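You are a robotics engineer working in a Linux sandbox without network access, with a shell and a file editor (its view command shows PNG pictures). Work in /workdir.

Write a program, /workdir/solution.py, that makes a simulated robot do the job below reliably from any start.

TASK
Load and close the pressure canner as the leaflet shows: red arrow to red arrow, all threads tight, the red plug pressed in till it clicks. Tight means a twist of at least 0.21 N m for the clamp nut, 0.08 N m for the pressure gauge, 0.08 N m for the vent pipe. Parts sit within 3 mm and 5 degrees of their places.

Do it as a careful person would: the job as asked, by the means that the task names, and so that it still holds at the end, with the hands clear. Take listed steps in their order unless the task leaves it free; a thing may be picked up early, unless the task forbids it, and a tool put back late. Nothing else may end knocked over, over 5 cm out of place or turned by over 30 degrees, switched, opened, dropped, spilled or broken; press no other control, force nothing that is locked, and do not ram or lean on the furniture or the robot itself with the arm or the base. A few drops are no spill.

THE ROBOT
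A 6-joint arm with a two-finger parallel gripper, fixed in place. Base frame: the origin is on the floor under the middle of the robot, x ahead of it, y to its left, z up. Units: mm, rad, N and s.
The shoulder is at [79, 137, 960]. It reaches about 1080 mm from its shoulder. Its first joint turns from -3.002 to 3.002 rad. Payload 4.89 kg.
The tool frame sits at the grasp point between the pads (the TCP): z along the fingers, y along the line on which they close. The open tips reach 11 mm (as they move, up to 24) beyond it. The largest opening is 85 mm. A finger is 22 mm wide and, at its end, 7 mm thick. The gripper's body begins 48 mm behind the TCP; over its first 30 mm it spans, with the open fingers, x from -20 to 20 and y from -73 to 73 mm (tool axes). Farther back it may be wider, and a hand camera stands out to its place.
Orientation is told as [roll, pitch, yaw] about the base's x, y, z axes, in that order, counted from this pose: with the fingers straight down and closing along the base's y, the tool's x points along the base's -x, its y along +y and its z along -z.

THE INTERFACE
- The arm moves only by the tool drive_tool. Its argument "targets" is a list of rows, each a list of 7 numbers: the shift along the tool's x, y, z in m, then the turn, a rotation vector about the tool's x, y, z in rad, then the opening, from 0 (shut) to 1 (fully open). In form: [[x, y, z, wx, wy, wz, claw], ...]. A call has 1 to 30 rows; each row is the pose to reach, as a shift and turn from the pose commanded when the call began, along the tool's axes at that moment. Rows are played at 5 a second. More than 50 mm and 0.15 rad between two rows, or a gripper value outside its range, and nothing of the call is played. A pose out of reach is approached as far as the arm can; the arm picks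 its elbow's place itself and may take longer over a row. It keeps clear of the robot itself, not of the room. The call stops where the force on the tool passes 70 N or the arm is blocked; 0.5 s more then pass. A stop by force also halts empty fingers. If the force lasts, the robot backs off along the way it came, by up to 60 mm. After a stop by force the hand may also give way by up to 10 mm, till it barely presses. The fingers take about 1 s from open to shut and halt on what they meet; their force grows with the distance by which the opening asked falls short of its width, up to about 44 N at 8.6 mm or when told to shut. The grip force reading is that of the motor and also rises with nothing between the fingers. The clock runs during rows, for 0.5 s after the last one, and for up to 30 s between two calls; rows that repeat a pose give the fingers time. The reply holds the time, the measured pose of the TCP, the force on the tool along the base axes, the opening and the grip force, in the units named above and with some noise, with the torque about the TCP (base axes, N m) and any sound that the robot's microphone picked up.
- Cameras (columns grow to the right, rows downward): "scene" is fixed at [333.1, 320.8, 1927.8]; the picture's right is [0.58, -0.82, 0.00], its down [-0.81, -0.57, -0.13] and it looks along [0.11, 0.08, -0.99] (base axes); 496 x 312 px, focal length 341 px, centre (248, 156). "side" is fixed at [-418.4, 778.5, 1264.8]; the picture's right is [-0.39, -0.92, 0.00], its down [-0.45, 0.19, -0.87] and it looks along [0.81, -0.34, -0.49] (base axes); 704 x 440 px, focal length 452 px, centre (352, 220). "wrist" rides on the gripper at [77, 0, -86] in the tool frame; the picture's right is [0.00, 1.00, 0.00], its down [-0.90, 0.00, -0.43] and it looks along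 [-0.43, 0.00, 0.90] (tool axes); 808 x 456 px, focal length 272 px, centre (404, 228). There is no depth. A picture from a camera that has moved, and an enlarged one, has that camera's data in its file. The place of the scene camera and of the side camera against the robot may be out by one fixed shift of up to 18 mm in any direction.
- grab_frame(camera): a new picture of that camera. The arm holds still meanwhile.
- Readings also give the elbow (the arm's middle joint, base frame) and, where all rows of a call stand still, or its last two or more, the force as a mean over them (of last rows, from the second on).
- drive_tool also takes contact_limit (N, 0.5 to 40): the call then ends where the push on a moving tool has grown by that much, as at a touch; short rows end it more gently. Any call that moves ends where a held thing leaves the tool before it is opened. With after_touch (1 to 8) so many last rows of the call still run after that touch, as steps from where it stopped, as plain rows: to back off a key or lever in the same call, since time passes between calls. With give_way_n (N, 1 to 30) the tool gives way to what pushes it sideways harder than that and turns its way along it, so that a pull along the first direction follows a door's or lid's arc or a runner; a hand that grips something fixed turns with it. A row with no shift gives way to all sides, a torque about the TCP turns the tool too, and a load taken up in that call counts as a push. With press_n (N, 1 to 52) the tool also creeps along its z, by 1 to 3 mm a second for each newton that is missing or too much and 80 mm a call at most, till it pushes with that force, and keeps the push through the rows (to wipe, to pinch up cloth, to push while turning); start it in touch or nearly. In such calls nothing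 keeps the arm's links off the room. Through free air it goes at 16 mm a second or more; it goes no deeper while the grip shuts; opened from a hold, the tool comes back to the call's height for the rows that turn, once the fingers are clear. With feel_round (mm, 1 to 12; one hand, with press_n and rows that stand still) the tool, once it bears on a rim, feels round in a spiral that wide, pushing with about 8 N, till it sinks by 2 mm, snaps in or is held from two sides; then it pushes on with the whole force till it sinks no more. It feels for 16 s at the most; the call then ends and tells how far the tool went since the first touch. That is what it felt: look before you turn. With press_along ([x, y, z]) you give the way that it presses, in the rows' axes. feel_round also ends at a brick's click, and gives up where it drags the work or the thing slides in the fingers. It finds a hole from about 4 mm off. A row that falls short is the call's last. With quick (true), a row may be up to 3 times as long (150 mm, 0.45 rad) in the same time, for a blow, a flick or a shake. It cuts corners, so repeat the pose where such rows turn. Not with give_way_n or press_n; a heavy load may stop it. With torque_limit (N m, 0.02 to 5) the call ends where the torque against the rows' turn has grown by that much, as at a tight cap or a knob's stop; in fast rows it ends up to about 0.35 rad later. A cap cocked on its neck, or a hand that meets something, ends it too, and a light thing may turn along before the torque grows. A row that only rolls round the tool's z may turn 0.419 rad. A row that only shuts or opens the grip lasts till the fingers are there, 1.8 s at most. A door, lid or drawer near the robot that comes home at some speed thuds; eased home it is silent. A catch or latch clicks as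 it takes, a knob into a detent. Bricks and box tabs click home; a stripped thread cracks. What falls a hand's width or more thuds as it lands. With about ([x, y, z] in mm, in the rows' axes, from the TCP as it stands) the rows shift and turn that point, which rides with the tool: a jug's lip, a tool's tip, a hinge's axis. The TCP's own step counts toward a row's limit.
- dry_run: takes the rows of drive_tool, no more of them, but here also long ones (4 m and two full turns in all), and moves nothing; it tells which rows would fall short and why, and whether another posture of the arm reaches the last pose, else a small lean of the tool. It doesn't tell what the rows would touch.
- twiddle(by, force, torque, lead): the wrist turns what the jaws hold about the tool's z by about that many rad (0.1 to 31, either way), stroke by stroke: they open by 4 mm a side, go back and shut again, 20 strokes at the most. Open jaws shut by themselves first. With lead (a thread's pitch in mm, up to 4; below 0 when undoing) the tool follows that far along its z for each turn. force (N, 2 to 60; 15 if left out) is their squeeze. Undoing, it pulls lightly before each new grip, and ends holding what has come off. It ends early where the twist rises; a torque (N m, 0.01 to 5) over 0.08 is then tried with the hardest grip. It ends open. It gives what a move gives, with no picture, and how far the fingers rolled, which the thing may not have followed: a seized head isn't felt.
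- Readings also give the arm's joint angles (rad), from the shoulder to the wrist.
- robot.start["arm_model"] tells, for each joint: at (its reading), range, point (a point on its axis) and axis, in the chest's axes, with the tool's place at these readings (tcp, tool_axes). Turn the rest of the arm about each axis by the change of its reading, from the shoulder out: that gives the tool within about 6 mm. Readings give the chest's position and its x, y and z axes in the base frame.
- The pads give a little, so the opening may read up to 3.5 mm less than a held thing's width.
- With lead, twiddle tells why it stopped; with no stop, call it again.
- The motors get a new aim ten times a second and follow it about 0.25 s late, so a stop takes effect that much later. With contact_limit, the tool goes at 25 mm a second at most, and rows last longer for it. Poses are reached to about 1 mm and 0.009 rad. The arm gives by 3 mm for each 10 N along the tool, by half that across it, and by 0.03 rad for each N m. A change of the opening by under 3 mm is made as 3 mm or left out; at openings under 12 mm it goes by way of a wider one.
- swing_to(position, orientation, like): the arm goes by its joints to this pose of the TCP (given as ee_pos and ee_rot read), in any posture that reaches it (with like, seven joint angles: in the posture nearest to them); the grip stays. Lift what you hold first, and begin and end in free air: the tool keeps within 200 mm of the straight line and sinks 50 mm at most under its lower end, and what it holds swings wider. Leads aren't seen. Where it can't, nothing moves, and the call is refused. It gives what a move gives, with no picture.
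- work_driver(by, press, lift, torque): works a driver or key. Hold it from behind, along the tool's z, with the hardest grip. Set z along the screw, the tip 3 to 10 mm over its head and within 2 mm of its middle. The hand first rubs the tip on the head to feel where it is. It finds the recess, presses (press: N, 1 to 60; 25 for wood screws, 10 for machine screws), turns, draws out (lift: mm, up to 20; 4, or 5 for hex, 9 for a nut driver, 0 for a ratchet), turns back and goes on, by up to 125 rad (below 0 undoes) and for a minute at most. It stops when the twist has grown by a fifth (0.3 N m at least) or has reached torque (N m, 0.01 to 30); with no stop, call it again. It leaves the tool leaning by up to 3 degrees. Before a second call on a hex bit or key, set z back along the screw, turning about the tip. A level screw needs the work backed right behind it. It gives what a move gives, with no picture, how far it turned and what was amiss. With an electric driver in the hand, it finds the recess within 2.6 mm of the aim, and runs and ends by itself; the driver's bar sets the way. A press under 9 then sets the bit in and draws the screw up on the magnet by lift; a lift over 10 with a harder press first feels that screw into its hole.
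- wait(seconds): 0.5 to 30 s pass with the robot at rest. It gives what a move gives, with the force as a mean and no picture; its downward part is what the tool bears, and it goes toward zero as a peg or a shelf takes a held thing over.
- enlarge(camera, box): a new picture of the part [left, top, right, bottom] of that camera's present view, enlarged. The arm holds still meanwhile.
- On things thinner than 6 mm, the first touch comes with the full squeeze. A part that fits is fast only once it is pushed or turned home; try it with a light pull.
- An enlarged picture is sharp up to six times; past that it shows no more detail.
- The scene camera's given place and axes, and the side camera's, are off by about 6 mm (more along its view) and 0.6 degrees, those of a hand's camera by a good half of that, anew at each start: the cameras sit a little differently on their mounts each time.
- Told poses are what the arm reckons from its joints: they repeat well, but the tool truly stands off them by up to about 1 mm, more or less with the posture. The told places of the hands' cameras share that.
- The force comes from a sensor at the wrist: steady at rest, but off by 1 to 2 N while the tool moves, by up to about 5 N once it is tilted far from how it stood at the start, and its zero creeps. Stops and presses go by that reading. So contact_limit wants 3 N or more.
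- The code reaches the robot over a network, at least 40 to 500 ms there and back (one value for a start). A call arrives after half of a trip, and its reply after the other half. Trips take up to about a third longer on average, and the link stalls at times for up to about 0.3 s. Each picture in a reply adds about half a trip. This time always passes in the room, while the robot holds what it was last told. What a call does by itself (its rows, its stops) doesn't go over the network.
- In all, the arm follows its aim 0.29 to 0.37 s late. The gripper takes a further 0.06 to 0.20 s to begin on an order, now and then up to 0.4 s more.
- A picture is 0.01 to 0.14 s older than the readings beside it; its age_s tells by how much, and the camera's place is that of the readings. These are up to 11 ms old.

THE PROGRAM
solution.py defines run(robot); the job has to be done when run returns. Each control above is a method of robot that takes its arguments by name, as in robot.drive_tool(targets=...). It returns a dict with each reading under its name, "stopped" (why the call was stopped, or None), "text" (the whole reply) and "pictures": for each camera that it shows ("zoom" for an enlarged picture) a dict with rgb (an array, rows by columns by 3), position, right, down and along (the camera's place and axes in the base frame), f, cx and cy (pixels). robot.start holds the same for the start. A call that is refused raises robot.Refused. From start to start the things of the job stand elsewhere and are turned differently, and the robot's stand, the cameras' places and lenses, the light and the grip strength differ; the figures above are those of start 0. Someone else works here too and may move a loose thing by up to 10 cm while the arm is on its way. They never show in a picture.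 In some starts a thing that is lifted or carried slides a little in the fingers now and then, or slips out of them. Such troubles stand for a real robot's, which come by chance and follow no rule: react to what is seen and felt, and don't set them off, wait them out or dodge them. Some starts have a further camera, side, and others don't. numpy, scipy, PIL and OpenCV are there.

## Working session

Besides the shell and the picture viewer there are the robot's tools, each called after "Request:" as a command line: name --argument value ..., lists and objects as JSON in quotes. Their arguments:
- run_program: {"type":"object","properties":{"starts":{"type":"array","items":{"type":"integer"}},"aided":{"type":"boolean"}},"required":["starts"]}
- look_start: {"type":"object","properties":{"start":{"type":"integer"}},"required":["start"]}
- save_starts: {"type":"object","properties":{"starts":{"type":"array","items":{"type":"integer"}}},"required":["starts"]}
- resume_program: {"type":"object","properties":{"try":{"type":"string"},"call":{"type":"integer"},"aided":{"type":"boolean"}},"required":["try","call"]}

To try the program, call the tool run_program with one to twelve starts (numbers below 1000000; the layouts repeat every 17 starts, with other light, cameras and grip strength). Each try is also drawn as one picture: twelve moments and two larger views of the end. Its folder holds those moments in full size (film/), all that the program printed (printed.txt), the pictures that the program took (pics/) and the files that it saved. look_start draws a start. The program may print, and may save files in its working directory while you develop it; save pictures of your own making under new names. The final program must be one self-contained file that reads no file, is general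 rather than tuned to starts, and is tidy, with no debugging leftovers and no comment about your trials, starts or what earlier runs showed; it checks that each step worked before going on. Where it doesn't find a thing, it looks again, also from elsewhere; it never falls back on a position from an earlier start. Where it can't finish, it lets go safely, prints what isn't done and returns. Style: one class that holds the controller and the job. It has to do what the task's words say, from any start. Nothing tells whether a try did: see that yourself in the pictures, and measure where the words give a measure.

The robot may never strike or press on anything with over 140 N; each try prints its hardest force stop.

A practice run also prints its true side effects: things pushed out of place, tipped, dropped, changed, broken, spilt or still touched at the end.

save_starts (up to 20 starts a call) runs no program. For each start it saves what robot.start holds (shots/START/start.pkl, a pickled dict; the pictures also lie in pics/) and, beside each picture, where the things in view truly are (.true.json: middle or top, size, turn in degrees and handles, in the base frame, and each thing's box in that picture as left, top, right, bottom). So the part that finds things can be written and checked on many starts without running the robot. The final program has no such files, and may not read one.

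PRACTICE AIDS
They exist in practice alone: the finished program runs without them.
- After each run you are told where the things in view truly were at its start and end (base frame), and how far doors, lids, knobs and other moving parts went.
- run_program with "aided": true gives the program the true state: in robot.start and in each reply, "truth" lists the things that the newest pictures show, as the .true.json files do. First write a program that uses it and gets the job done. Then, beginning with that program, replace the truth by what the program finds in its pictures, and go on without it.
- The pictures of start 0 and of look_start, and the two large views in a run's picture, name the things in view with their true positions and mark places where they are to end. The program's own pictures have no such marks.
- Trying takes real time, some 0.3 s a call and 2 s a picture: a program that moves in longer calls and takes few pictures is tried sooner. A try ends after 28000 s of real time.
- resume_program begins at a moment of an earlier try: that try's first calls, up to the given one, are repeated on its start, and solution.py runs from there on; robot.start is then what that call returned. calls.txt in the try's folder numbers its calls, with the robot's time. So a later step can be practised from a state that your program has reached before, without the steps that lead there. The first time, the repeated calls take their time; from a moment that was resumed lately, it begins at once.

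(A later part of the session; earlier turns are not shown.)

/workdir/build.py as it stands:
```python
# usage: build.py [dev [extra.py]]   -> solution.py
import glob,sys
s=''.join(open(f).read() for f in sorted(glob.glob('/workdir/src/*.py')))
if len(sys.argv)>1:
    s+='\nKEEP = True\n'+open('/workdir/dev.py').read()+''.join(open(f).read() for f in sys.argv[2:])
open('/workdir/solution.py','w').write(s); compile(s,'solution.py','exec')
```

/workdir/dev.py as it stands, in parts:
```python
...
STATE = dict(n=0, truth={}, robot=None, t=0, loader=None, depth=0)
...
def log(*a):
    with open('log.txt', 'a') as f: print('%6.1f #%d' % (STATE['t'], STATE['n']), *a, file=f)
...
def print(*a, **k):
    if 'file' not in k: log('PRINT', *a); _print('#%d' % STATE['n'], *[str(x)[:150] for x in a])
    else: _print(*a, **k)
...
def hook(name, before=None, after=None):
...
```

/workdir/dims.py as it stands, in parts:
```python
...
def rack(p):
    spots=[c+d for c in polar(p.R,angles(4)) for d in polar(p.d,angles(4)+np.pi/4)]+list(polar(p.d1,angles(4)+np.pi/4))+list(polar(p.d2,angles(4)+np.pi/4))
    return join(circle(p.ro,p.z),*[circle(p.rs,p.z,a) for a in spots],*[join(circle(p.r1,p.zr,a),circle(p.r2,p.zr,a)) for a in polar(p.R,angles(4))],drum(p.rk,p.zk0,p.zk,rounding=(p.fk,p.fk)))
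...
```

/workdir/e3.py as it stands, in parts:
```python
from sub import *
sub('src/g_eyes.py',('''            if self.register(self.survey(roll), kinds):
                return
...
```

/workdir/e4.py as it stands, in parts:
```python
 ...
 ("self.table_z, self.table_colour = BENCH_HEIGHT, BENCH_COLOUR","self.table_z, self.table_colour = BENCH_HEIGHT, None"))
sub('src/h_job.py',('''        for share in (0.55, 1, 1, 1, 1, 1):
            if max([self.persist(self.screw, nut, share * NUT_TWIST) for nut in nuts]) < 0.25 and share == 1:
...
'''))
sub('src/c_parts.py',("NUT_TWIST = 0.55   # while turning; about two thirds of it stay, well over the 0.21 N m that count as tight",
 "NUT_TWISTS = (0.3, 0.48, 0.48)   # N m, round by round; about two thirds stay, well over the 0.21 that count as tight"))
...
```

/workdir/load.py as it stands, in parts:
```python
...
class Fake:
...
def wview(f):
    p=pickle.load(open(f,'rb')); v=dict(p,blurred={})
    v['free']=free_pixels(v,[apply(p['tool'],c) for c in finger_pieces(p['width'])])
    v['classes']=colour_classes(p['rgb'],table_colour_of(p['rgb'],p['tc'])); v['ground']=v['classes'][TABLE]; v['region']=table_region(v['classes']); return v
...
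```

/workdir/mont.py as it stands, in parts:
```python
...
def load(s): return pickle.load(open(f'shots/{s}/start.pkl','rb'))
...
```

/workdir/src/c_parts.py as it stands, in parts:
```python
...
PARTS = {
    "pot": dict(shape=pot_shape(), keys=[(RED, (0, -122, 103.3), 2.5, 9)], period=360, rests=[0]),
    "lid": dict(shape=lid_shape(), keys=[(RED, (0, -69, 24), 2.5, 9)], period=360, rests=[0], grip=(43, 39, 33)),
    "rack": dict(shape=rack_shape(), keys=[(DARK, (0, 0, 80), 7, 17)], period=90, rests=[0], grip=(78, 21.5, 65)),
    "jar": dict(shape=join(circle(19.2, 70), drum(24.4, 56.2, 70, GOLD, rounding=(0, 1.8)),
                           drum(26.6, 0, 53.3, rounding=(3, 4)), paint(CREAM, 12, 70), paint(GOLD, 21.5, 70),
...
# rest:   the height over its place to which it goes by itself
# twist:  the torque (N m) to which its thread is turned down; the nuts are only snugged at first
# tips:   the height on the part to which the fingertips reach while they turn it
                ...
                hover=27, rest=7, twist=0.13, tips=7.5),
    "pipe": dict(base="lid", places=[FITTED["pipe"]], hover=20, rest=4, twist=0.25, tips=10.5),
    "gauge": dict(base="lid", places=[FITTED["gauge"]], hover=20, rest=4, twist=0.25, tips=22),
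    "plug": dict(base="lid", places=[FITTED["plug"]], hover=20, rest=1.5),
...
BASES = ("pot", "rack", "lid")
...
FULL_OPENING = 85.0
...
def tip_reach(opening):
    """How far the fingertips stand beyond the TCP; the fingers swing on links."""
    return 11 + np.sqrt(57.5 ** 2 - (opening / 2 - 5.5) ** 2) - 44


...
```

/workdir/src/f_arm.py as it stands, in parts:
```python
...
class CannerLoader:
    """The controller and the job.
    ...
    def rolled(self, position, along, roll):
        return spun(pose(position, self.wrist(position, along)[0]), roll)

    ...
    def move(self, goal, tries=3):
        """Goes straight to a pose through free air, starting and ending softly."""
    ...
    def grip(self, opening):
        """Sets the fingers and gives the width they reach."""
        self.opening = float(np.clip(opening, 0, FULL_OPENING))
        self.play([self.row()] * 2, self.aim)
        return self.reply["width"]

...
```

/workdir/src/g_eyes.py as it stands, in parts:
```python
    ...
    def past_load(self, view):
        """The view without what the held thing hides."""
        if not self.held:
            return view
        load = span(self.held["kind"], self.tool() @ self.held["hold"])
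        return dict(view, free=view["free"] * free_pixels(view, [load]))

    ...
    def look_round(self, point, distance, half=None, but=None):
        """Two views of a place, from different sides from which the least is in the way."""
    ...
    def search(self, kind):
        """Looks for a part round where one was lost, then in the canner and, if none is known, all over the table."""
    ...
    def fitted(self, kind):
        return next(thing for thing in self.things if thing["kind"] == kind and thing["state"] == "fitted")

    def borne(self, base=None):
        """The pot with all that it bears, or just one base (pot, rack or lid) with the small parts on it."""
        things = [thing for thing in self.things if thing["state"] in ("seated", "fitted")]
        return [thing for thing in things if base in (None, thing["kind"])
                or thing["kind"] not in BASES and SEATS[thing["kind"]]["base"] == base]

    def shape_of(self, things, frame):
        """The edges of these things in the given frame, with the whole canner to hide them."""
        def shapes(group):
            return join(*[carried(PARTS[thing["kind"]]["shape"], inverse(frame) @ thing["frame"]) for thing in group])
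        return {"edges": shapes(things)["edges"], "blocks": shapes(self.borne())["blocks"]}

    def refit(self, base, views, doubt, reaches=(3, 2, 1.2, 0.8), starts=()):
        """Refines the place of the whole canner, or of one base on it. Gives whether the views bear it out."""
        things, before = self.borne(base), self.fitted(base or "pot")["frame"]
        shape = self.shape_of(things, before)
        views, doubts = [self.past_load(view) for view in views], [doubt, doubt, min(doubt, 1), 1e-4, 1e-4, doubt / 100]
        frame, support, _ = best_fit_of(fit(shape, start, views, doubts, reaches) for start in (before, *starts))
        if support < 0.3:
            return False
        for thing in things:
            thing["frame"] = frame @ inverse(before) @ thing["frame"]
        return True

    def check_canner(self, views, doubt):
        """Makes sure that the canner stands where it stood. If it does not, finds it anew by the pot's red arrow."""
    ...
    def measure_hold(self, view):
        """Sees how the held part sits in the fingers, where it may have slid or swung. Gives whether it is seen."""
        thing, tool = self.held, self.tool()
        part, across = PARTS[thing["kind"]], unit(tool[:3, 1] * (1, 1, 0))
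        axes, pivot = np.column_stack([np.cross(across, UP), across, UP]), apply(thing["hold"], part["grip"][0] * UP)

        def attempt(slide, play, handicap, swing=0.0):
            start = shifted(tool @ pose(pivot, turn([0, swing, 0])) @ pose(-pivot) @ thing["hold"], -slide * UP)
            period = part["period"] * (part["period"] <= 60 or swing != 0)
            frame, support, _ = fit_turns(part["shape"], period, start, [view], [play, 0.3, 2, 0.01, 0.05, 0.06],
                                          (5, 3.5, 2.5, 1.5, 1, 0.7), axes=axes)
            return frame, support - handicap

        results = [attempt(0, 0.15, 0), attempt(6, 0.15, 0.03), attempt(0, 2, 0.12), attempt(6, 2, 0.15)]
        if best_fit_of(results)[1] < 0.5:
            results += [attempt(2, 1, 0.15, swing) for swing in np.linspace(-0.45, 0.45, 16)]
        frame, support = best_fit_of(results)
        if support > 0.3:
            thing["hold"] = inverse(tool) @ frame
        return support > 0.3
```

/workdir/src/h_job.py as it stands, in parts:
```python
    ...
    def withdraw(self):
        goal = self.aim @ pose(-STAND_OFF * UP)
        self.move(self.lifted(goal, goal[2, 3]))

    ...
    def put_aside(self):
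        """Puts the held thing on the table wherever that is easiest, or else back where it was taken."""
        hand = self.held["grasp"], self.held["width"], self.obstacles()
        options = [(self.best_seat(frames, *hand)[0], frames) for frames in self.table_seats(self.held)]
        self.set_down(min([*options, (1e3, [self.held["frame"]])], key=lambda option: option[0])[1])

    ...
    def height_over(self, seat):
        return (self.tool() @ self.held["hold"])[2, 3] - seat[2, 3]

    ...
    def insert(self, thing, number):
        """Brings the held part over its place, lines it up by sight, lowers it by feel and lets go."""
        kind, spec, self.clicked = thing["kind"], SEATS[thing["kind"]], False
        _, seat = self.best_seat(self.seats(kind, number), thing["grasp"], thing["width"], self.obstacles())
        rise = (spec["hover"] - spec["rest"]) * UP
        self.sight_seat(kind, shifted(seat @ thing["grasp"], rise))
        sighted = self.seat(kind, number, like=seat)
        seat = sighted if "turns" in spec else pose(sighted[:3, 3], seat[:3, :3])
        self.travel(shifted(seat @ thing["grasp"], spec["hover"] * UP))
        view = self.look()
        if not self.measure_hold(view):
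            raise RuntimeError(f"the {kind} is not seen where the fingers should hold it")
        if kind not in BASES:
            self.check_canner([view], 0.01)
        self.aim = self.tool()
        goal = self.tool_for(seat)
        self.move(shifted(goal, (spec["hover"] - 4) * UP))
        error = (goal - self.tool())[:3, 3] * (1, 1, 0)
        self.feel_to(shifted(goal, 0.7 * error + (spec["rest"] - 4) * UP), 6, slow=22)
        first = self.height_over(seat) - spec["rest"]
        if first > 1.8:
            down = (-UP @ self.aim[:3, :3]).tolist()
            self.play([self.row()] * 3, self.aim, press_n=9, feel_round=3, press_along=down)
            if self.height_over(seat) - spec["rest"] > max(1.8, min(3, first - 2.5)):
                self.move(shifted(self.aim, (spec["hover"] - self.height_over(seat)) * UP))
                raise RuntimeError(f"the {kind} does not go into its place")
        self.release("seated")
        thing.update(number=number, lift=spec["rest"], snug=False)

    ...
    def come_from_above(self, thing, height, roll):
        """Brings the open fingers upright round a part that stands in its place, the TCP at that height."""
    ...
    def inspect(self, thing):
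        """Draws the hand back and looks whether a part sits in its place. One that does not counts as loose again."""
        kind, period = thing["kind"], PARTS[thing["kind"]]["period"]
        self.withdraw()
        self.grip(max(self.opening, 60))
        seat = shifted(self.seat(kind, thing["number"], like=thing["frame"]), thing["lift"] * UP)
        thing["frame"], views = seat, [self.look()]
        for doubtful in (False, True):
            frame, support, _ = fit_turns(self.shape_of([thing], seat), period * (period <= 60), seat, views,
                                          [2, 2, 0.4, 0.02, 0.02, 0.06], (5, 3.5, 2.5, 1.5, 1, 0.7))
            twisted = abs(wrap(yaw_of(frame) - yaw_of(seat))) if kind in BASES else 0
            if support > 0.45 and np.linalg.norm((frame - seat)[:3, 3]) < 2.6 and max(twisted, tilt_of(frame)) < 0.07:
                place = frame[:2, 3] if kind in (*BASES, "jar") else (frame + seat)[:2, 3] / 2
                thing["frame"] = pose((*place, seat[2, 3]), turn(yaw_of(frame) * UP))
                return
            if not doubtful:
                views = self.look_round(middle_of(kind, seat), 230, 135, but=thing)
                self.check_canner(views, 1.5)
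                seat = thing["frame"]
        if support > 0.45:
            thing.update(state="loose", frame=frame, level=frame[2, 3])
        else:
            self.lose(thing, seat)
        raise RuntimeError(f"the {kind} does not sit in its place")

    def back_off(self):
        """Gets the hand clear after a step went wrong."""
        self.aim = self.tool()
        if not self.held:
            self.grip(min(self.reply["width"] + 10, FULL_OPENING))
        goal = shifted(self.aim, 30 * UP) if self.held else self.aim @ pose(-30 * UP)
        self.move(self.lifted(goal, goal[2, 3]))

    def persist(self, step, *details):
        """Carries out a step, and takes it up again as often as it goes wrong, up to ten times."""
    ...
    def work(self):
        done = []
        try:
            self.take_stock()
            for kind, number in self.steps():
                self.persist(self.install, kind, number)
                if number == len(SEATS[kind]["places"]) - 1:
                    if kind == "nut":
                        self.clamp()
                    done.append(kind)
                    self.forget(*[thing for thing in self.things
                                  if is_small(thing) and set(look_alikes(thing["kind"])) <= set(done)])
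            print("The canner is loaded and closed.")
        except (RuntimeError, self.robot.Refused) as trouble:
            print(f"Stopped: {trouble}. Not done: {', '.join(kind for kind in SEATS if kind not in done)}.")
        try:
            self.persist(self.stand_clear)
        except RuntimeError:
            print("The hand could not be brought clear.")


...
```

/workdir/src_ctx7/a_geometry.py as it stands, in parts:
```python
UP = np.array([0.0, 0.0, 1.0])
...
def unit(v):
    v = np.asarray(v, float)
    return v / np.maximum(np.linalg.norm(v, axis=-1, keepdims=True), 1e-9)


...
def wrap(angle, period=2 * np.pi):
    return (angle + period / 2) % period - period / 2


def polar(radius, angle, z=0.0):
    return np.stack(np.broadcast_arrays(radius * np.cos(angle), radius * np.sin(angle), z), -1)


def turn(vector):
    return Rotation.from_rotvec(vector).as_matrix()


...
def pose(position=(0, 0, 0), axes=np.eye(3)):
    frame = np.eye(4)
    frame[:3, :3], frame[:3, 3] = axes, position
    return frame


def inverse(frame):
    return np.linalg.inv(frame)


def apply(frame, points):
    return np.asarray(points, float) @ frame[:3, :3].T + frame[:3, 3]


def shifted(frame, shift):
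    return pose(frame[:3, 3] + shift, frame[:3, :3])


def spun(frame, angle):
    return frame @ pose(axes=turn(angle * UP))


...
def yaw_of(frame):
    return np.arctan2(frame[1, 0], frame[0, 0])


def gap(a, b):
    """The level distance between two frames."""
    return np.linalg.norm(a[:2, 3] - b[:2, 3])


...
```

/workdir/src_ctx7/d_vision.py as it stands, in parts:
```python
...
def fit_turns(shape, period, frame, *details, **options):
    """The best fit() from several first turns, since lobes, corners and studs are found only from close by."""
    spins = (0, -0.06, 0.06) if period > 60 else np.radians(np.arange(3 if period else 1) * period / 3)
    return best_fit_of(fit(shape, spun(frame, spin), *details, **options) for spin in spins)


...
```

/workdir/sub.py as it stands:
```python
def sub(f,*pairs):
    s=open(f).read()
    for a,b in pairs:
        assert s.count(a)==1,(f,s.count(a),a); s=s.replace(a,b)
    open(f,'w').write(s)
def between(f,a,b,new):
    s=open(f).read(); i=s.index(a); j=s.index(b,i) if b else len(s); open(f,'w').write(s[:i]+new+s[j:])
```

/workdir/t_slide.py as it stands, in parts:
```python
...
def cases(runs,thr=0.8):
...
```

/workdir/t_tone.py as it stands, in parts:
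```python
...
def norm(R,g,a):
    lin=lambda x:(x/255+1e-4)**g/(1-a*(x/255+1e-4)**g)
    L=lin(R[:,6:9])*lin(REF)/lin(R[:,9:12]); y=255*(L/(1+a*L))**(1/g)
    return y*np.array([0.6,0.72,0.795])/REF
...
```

View /workdir/v/m.png

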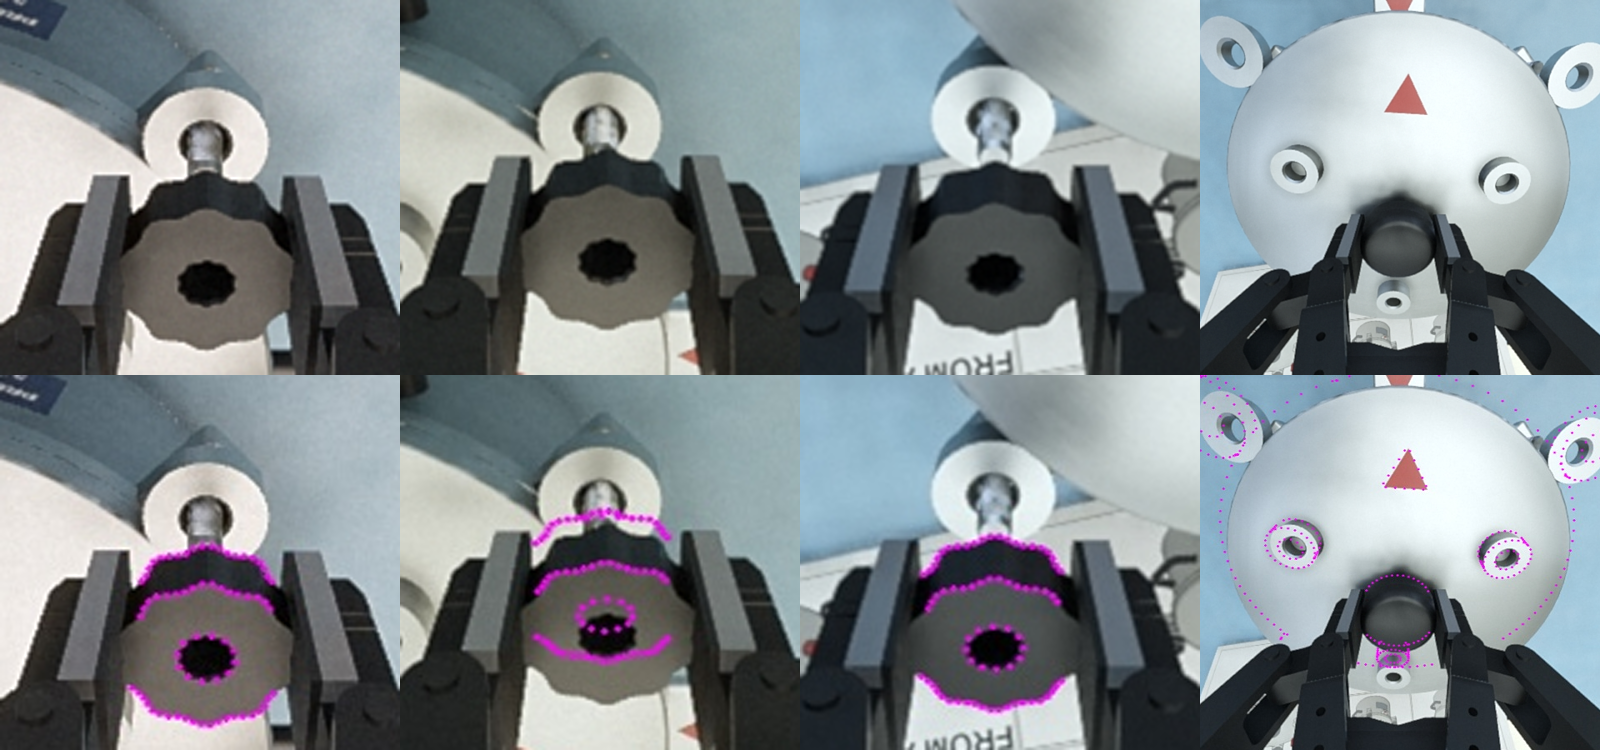

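```bash
cd /workdir && cat > e5.py <<'E'
from sub import *
between('src/g_eyes.py','        def attempt(slide, play',None,'''        def attempt(shift, play, handicap, swing=0.0):
            start = shifted(tool @ pose(pivot, turn([0, swing, 0])) @ pose(-pivot) @ thing["hold"], axes @ shift)
            period = part["period"] * (part["period"] <= 60 or swing != 0)
            frame, support, _ = fit_turns(part["shape"], period, start, [view], [play, 0.3, 2, 0.01, 0.05, 0.06],
                                          (5, 3.5, 2.5, 1.5, 1, 0.7), axes=axes)
            return frame, support - handicap

        results = [attempt(0 * UP, 0.15, 0), attempt(-6 * UP, 0.15, 0.03), attempt(5 * UP, 0.15, 0.03),
                   attempt(0 * UP, 2, 0.12), attempt(-6 * UP, 2, 0.15)]
        if best_fit_of(results)[1] < 0.75:
            results += [attempt((x, 0, z), 3, 0.12) for x in (-6, -3, 3, 6) for z in (-6, -2, 3)]
        if best_fit_of(results)[1] < 0.5:
            results += [attempt(-2 * UP, 1, 0.15, swing) for swing in np.linspace(-0.45, 0.45, 16)]
        frame, support = best_fit_of(results)
        if support > 0.3:
            thing["hold"] = inverse(tool) @ frame
        return support > 0.3
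''')
sub('src/g_eyes.py',
('''        views, doubts = [self.past_load(view) for view in views], [doubt, doubt, min(doubt, 1), 1e-4, 1e-4, doubt / 100]
''','''        views = [self.past_load(view) for view in views]
        doubts = [doubt, doubt, 1e-3 if base == "rack" else min(doubt, 1), 1e-4, 1e-4, doubt / 100]
'''),
('''        things, before = self.borne(base), self.fitted(base or "pot")["frame"]
        shape = self.shape_of(things, before)
''','''        before = self.fitted(base or "pot")["frame"]
        shape = self.shape_of(self.borne(base), before)
'''),
('''        if support < 0.3:
            return False
        for thing in things:
            thing["frame"] = frame @ inverse(before) @ thing["frame"]
        return True
''','''        if support > 0.3:
            self.displace(base, frame @ inverse(before))
        return support > 0.3

    def displace(self, base, change):
        for thing in self.borne(base):
            thing["frame"] = change @ thing["frame"]
'''))
sub('src/c_parts.py',
('''# twist:  the torque''','''# slack:  how much higher than that it may seem to stop, if less than 3 mm
# twist:  the torque'''),
('''hover=20, rest=4, twist=0.25, tips=10.5''','''hover=20, rest=4, slack=1.8, twist=0.25, tips=10.5'''),
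('''hover=20, rest=4, twist=0.25, tips=22''','''hover=20, rest=4, slack=1.8, twist=0.25, tips=22'''))
sub('src/h_job.py',
('''        first = self.height_over(seat) - spec["rest"]
        if first > 1.8:
''','''        first, slack = self.height_over(seat) - spec["rest"], spec.get("slack", 3)
        if first > slack:
'''),
('''> max(1.8, min(3, first - 2.5)):''','''> np.clip(first - 2.5, slack, 3):'''),
('''        if not self.measure_hold(view):
            raise RuntimeError(f"the {kind} is not seen where the fingers should hold it")
''','''        if not self.measure_hold(view) and self.misses < 2:
            self.put_aside()
            raise RuntimeError(f"the {kind} was not seen where the fingers should hold it")
'''),
('''frame[:2, 3] if kind in (*BASES, "jar") else''','''frame[:2, 3] if kind in BASES else'''),
('''    def back_off(self):''','''    def centre_rack(self):
        """The rack has play in the pot, and a jar may push it aside as it goes in. Slides it back by its knob."""
        rack, (height, width, _) = self.fitted("rack"), PARTS["rack"]["grip"]
        for limit in (1.2, 1.5, 1.8, 2.2):
            views = self.look_round(apply(rack["frame"], height * UP), 230, 135)
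            self.check_canner(views, 1.5)
            if not (self.refit("pot", views, 1.5) and self.refit("rack", views, 2.5)):
                raise RuntimeError("the rack is not seen in the pot")
            seat = self.seat("rack", 0, like=rack["frame"])
            if gap(seat, rack["frame"]) < limit and abs(wrap(yaw_of(seat) - yaw_of(rack["frame"]))) < limit / 35:
                return
            self.opening = width + 12
            roll = wrap(yaw_of(self.rolled(seat[:3, 3], -UP, 0)) - yaw_of(seat), np.pi / 2)
            self.come_from_above(rack, seat[2, 3] + height - 1 + tip_reach(width), roll)
            if not width - 5 < self.grip(0) < width + 4:
                raise RuntimeError("the fingers missed the rack")
            change = pose((*seat[:2, 3], rack["frame"][2, 3]), seat[:3, :3]) @ inverse(rack["frame"])
            self.move(change @ self.aim)
            self.displace("rack", change)
            self.grip(width + 12)
            self.withdraw()
            self.opening = FULL_OPENING
        raise RuntimeError("the rack does not stay in the middle")

    def back_off(self):'''),
('''                self.persist(self.install, kind, number)
''','''                self.persist(self.install, kind, number)
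                if kind == "jar":
                    self.persist(self.centre_rack)
'''))
E
python e5.py; cat > t_a.py <<'E'
from t_slide import *
L=CannerLoader(Fake(1))
_b=best_fit_of; last=[0]
def best_fit_of(r):
    r=_b(list(r)); last[0]=r[1]; return r
import load; load.best_fit_of=best_fit_of
for r,n,kind,s,mv,err in cases(sorted(glob.glob('runs/02[12]_*'))):
    v=wview(f'{r}/w{n:03d}.pkl'); L.tool=lambda: v['tool']; L.held=dict(kind=kind,hold=v['hold'].copy()); t0=time.time()
    ok=L.measure_hold(v); m=(v['tool']@(L.held['hold']-v['hold']))[:3,3]
    if np.linalg.norm(m-mv)>0.5 or last[0]<0.7: print(r[5:],n,kind,ok,'%.2f'%last[0],mv,'->',m.round(1),'%.1fs'%(time.time()-t0),flush=True)
E
OMP_NUM_THREADS=1 timeout 500 python t_a.py; awk 'length>120{print FILENAME":"FNR": "$0}' src/*.py
```

```text
021_start307 787 weight True 0.62 [ 1.  -0.5  0.7] -> [ 1.  -0.5  0.7] 0.2s
021_start316 119 jar True 0.70 [-2.6  0.  -3.2] -> [-4.6 -0.2 -2.1] 0.3s
021_start319 402 nut True 0.91 [1.5 1.2 3.1] -> [-0.2  0.3  6.6] 0.2s
022_start309 113 jar True 0.60 [-2.5 -0.3 -3.8] -> [-4.3 -0.5 -2.2] 0.2s
022_start313 167 lid True 0.68 [-0.6  0.4 -0.3] -> [-0.6  0.4 -0.3] 1.2s
022_start333 130 jar True 0.66 [-0.1  0.2 -0.1] -> [-0.1  0.2 -0.1] 0.2s
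```

```bash
cd /workdir && cat > x_rack.py <<'E'

# practice only: push the rack aside to exercise the re-centring
_centre, _steps = CannerLoader.centre_rack, CannerLoader.steps
PUSHED = set(); RNG = np.random.default_rng(3)
def offs():
    t = {x['name']: x for x in STATE['truth']}
    if 'jar rack' not in t or 'canner pot' not in t: return ''
    p = t['canner pot']; a = np.radians(p['yaw']); axis = np.array(p['centre'][:2]) + 11.5 * np.array([-np.sin(a), np.cos(a)])
    return 'TRUE off %s yaw %.0f' % (np.round(t['jar rack']['centre'][:2] - axis, 1), wrap(t['jar rack']['yaw'] - p['yaw'], 90))
def centre(self):
    n = sum(t['kind'] == 'jar' for t in self.borne())
    if n in (1, 4) and n not in PUSHED:
        PUSHED.add(n); rack = self.fitted('rack'); seat = rack['frame']; self.opening = 33.5
        self.come_from_above(rack, seat[2, 3] + 77 + tip_reach(21.5), wrap(yaw_of(self.rolled(seat[:3, 3], -UP, 0)) - yaw_of(seat), np.pi / 2))
        self.grip(0); self.move(spun(shifted(self.aim, polar(4.2, RNG.uniform(0, 7) + self.aim[0, 3])), RNG.uniform(-0.08, 0.08))); self.grip(34); self.withdraw(); self.opening = 85.0
        log('PUSHED')
    _centre(self); log('CENTRED', offs())
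CannerLoader.centre_rack = centre
CannerLoader.steps = lambda self: _steps(self)[:5]
hook('refit', after=lambda s, r, base, v, *a, **k: base == 'rack' and len(v) > 1 and log('RACK est off', np.round((s.fitted('rack')['frame'] - s.fitted('pot')['frame'])[:2, 3], 1), 'yaw %.1f' % np.degrees(wrap(yaw_of(s.fitted('rack')['frame']) - yaw_of(s.fitted('pot')['frame']), np.pi / 2)), offs()))
E
python build.py dev x_rack.py; cat > t_off.py <<'E'
# usage: t_off.py < pasted reply ; or from runs' end truth
import re,sys,numpy as np
E
ls runs/022_start309/ | grep -v "^[ows][0-9]"
```

```text
calls.txt
film
film.png
log.txt
pics
printed.txt
solution.py
```

Request:
run_program --starts '[309,310,333]' --aided true

```text
start 309: the program ran to its end; ended at 583 s after 242 calls; force stops 0; side effects: none; picture: runs/023_start309/film.png
truly, at the start (base frame, mm): canner pot middle [466.0, 466.0, 800.0], turned -39.0 degrees; jar rack middle [677.0, 306.0, 779.0], turned -45.0 degrees; small relish jar middle [398.0, 303.0, 770.0], turned -41.0 degrees; small relish jar middle [583.0, 162.0, 770.0], turned 172.0 degrees; small relish jar middle [855.0, 83.0, 770.0], turned 137.0 degrees; small relish jar middle [735.0, 1.0, 770.0], turned -53.0 degrees; canner lid middle [294.0, 834.0, 761.0], turned 72.0 degrees; regulator weight middle [315.0, 373.0, 748.0], turned 27.0 degrees; clamp nut middle [167.0, 690.0, 743.0], turned 47.0 degrees; clamp nut middle [64.0, 690.0, 743.0], turned 121.0 degrees; clamp nut middle [151.0, 510.0, 743.0], turned -78.0 degrees; clamp nut middle [224.0, 539.0, 743.0], turned 17.0 degrees; pressure gauge middle [909.0, 196.0, 756.0], turned -13.0 degrees; vent pipe middle [603.0, 26.0, 745.0], turned 108.0 degrees;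 safety plug middle [629.0, -4.0, 746.0], turned -60.0 degrees; fittings holder middle [781.0, 202.0, 745.0], turned -45.0 degrees
truly, at the end (base frame, mm): canner pot middle [466.0, 466.0, 800.0], turned -39.0 degrees; jar rack middle [474.0, 476.0, 785.0], turned -39.0 degrees; small relish jar middle [468.0, 528.0, 781.0], turned 17.0 degrees; small relish jar middle [422.0, 472.0, 781.0], turned -175.0 degrees; small relish jar middle [525.0, 482.0, 781.0], turned 149.0 degrees; small relish jar middle [479.0, 425.0, 781.0], turned -115.0 degrees; canner lid middle [294.0, 834.0, 761.0], turned 72.0 degrees; regulator weight middle [315.0, 373.0, 748.0], turned 27.0 degrees; clamp nut middle [167.0, 690.0, 743.0], turned 47.0 degrees; clamp nut middle [64.0, 690.0, 743.0], turned 121.0 degrees; clamp nut middle [151.0, 510.0, 743.0], turned -78.0 degrees; clamp nut middle [224.0, 539.0, 743.0], turned 17.0 degrees; pressure gauge middle [909.0, 196.0, 756.0], turned -13.0 degrees; vent pipe middle [603.0, 26.0, 745.0], turned 108.0 degrees; safety plug middle [629.0, -4.0, 746.0], turned -60.0 degrees; leaflet middle [781.0, 656.0, 868.0], turned -49.0 degrees
#41 Trying again: the rack has been moved.
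#241 The canner is loaded and closed.

start 310: the program ran to its end; ended at 449 s after 210 calls; force stops 0; side effects: none; picture: runs/023_start310/film.png
truly, at the start (base frame, mm): canner pot middle [444.0, 633.0, 800.0], turned -128.0 degrees; jar rack middle [647.0, 458.0, 779.0], turned -45.0 degrees; small relish jar middle [399.0, 318.0, 770.0], turned -26.0 degrees; small relish jar middle [487.0, 363.0, 770.0], turned 19.0 degrees; small relish jar middle [658.0, 101.0, 770.0], turned 155.0 degrees; small relish jar middle [842.0, 224.0, 770.0], turned 0.0 degrees; canner lid middle [146.0, 875.0, 761.0], turned 42.0 degrees; regulator weight middle [377.0, 430.0, 748.0], turned -103.0 degrees; clamp nut middle [241.0, 716.0, 743.0], turned 131.0 degrees; clamp nut middle [276.0, 471.0, 743.0], turned 40.0 degrees; clamp nut middle [-61.0, 798.0, 743.0], turned -20.0 degrees; clamp nut middle [265.0, 772.0, 743.0], turned -120.0 degrees; pressure gauge middle [578.0, 233.0, 756.0], turned 1.0 degrees; vent pipe middle [505.0, 183.0, 745.0], turned 145.0 degrees; safety plug middle [565.0, 134.0, 746.0], turned 126.0 degrees
truly, at the end (base frame, mm): canner pot middle [444.0, 633.0, 800.0], turned -128.0 degrees; jar rack middle [455.0, 625.0, 785.0], turned -38.0 degrees; small relish jar middle [448.0, 677.0, 781.0], turned 31.0 degrees; small relish jar middle [403.0, 619.0, 781.0], turned 5.0 degrees; small relish jar middle [461.0, 573.0, 781.0], turned -100.0 degrees; small relish jar middle [507.0, 632.0, 781.0], turned 9.0 degrees; canner lid middle [146.0, 875.0, 761.0], turned 42.0 degrees; regulator weight middle [377.0, 430.0, 748.0], turned -103.0 degrees; clamp nut middle [241.0, 716.0, 743.0], turned 131.0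 degrees; clamp nut middle [276.0, 471.0, 743.0], turned 40.0 degrees; clamp nut middle [-61.0, 798.0, 743.0], turned -20.0 degrees; clamp nut middle [265.0, 772.0, 743.0], turned -120.0 degrees; pressure gauge middle [578.0, 233.0, 756.0], turned 1.0 degrees; vent pipe middle [505.0, 183.0, 745.0], turned 145.0 degrees; safety plug middle [565.0, 134.0, 746.0], turned 126.0 degrees; leaflet middle [601.0, 860.0, 868.0], turned -44.0 degrees
#209 The canner is loaded and closed.

start 333: the program ran to its end; ended at 545 s after 244 calls; force stops 0; side effects: none; picture: runs/023_start333/film.png
truly, at the start (base frame, mm): canner pot middle [554.0, 568.0, 800.0], turned -41.0 degrees; jar rack middle [803.0, 386.0, 779.0], turned -47.0 degrees; small relish jar middle [664.0, 285.0, 770.0], turned 156.0 degrees; small relish jar middle [784.0, 214.0, 770.0], turned 136.0 degrees; small relish jar middle [890.0, 137.0, 770.0], turned -151.0 degrees; small relish jar middle [1044.0, 250.0, 770.0], turned 118.0 degrees; canner lid middle [398.0, 813.0, 761.0], turned 126.0 degrees; regulator weight middle [733.0, 626.0, 748.0], turned -30.0 degrees; clamp nut middle [291.0, 653.0, 743.0], turned 128.0 degrees; clamp nut middle [454.0, 411.0, 743.0], turned -41.0 degrees; clamp nut middle [227.0, 709.0, 743.0], turned 72.0 degrees; clamp nut middle [338.0, 528.0, 743.0], turned 101.0 degrees; pressure gauge middle [955.0, 338.0, 768.0], turned -38.0 degrees; vent pipe middle [1019.0, 357.0, 745.0], turned 95.0 degrees; safety plug middle [914.0, 221.0, 746.0], turned -3.0 degrees
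truly, at the end (base frame, mm): canner pot middle [554.0, 568.0, 800.0], turned -41.0 degrees; jar rack middle [561.0, 577.0, 785.0], turned -41.0 degrees; small relish jar middle [557.0, 629.0, 781.0], turned -133.0 degrees; small relish jar middle [508.0, 574.0, 781.0], turned 146.0 degrees; small relish jar middle [564.0, 526.0, 781.0], turned 131.0 degrees; small relish jar middle [613.0, 580.0, 781.0], turned 114.0 degrees; canner lid middle [398.0, 813.0, 761.0], turned 126.0 degrees; regulator weight middle [733.0, 626.0, 748.0], turned -30.0 degrees; clamp nut middle [291.0, 653.0, 743.0], turned 128.0 degrees; clamp nut middle [454.0, 411.0, 743.0], turned -41.0 degrees; clamp nut middle [227.0, 709.0, 743.0], turned 72.0 degrees; clamp nut middle [338.0, 528.0, 743.0], turned 101.0 degrees; pressure gauge middle [955.0, 338.0, 768.0], turned -38.0 degrees; vent pipe middle [1019.0, 357.0, 745.0], turned 95.0 degrees; safety plug middle [914.0, 221.0, 746.0], turned -3.0 degrees; leaflet middle [791.0, 802.0, 868.0], turned -40.0 degrees
#243 The canner is loaded and closed.
```

```bash
cd /workdir && for s in 309 310 333; do echo "== $s"; grep "RACK\|PUSHED\|CENTRED\|feel_round\|over seat" runs/023_start$s/log.txt | grep -v CENTRED | cut -c8-110; done; grep -A3 -B4 "RACK est" runs/023_start310/log.txt | tail -8 | cut -c1-170
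```

```text
== 309
#71    height over seat -0.1 off [-1.06 -0.72]
#94    height over seat 0.2 off [-0.67  0.95]
#105 PUSHED
#110 RACK est off [-1.9 -0.4] yaw -0.4 TRUE off [-3.2  0.1] yaw 2
#122 RACK est off [-0.5 -0.2] yaw 2.7 TRUE off [-0.2  0.1] yaw 3
#134 RACK est off [-0.8 -0.1] yaw 0.2 TRUE off [-0.2  0.1] yaw 0
#154    height over seat -0.0 off [0.5  0.37]
#163 RACK est off [-0.7 -0. ] yaw 0.2 TRUE off [-0.2  0.1] yaw 0
#183    height over seat 0.2 off [0.8 0.3]
#192 RACK est off [-0.7  0.1] yaw 0.3 TRUE off [-0.2  0.1] yaw 0
#213    height over seat -0.5 off [0.12 0.44]
#224 PUSHED
#229 RACK est off [-0.3  3. ] yaw 0.1 TRUE off [-0.2  3.1] yaw 0
#241 RACK est off [-0.   1.3] yaw -0.4 TRUE off [0.8 1.1] yaw 0
== 310
#52    height over seat -0.4 off [-0.9  -0.08]
#75    height over seat -0.3 off [-0.18  0.21]
#86 PUSHED
#91 RACK est off [ 2.7 -0.9] yaw 1.0 TRUE off [ 3.9 -0.9] yaw 2
#103 RACK est off [0.7 0.1] yaw 1.2 TRUE off [0.9 0.1] yaw 1
#123    height over seat 0.2 off [ 0.11 -0.74]
#132 RACK est off [ 0.9 -0.3] yaw 1.6 TRUE off [ 0.9 -0.9] yaw 1
#153    height over seat 0.0 off [-0.41 -0.31]
#162 RACK est off [ 0.8 -0.3] yaw 1.5 TRUE off [ 0.9 -0.9] yaw 1
#181    height over seat -0.3 off [0.59 0.47]
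#192 PUSHED
#197 RACK est off [ 3.6 -0.8] yaw 1.1 TRUE off [ 3.9 -0.9] yaw 1
#209 RACK est off [ 1.4 -0.2] yaw 0.0 TRUE off [ 1.9 -0.9] yaw 0
== 333
#56    height over seat 0.2 off [-0.66  0.53]
#80    height over seat -0.7 off [ 0.4  -0.37]
#92 PUSHED
#97 RACK est off [-1.6 -0.9] yaw -0.5 TRUE off [-2.5 -1.7] yaw 1
#109 RACK est off [-1.3 -1.5] yaw 2.4 TRUE off [-0.5 -1.7] yaw 2
#121 RACK est off [-0.1  0.1] yaw -0.1 TRUE off [0.5 0.3] yaw 0
#143    height over seat -0.4 off [0.02 0.72]
#152 RACK est off [-0.2  0.1] yaw -0.1 TRUE off [0.5 0.3] yaw 0
#173    height over seat 0.1 off [-0.52  0.36]
#182 RACK est off [-0.2  0.2] yaw -0.1 TRUE off [0.5 0.3] yaw 0
#203    height over seat -0.1 off [0.92 0.06]
#214 PUSHED
#219 RACK est off [-1.6  2.9] yaw -1.0 TRUE off [-0.5  2.3] yaw -1
#231 RACK est off [-1.4  0.9] yaw -0.1 TRUE off [-0.5  0.3] yaw 0
#243 RACK est off [-1.3  0.8] yaw -0.2 TRUE off [-0.5  0.3] yaw 0
 431.4 #200    drive 9 {'contact_limit': 6} p [455.4, 624.5, 841.6] F [0.1, 0.0, 0.0] Mz 0.02 w 33.5 q6 -0.082  
 446.0 #209 refit None True sup 0.78 d [ 1.5 -0.3 -0.1] tilt 0.0 dyaw 0.1 ERR [ 0.5 -0.4 -0.6] tilt 0/0 yaw -127/-128
 446.0 #209 refit pot True sup 0.92 d [-1.3  0.2  0. ] tilt 0.0 dyaw -0.0 ERR [-0.9 -0.1 -0.6] tilt 0/0 yaw -127/-128
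 446.0 #209 refit rack True sup 0.86 d [0. 0. 0.] tilt 0.0 dyaw 0.0 ERR [-1.4  0.6 -0.5] tilt 0/0 yaw 52/-38
 446.0 #209 RACK est off [ 1.4 -0.2] yaw 0.0 TRUE off [ 1.9 -0.9] yaw 0
 446.0 #209 CENTRED TRUE off [ 1.9 -0.9] yaw 0
 446.0 #209 PRINT The canner is loaded and closed.
 448.6 #210 end cpu 81.12983181 MB 354
```

```bash
cd /workdir && cat > e5.py <<'E'
from sub import *
sub('src/h_job.py',
('''            if not (self.refit("pot", views, 1.5) and self.refit("rack", views, 2.5)):
''','''            starts = [spun(rack["frame"], spin) for spin in (-0.05, 0.05)]
            if not (self.refit("pot", views, 1.5) and self.refit("rack", views, 2.5, (5, 3, 2, 1.2, 0.8), starts)):
'''),
('''            self.move(change @ self.aim)
''','''            give = 0.25 * len(self.borne("rack")) * unit((seat - rack["frame"])[:3, 3] * (1, 1, 0))
            self.move(shifted(change @ self.aim, give))
'''),
('''        """The rack has play in the pot, and a jar may push it aside as it goes in. Slides it back by its knob."""
''','''        """The rack has play in the pot, and a jar may push it aside as it goes in. Slides it back by its knob.

        The hand goes a little farther, by as much as it gives under the drag of the load."""
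'''))
E
python e5.py; python build.py dev; rm t_off.py
```

```text
(no output)
```

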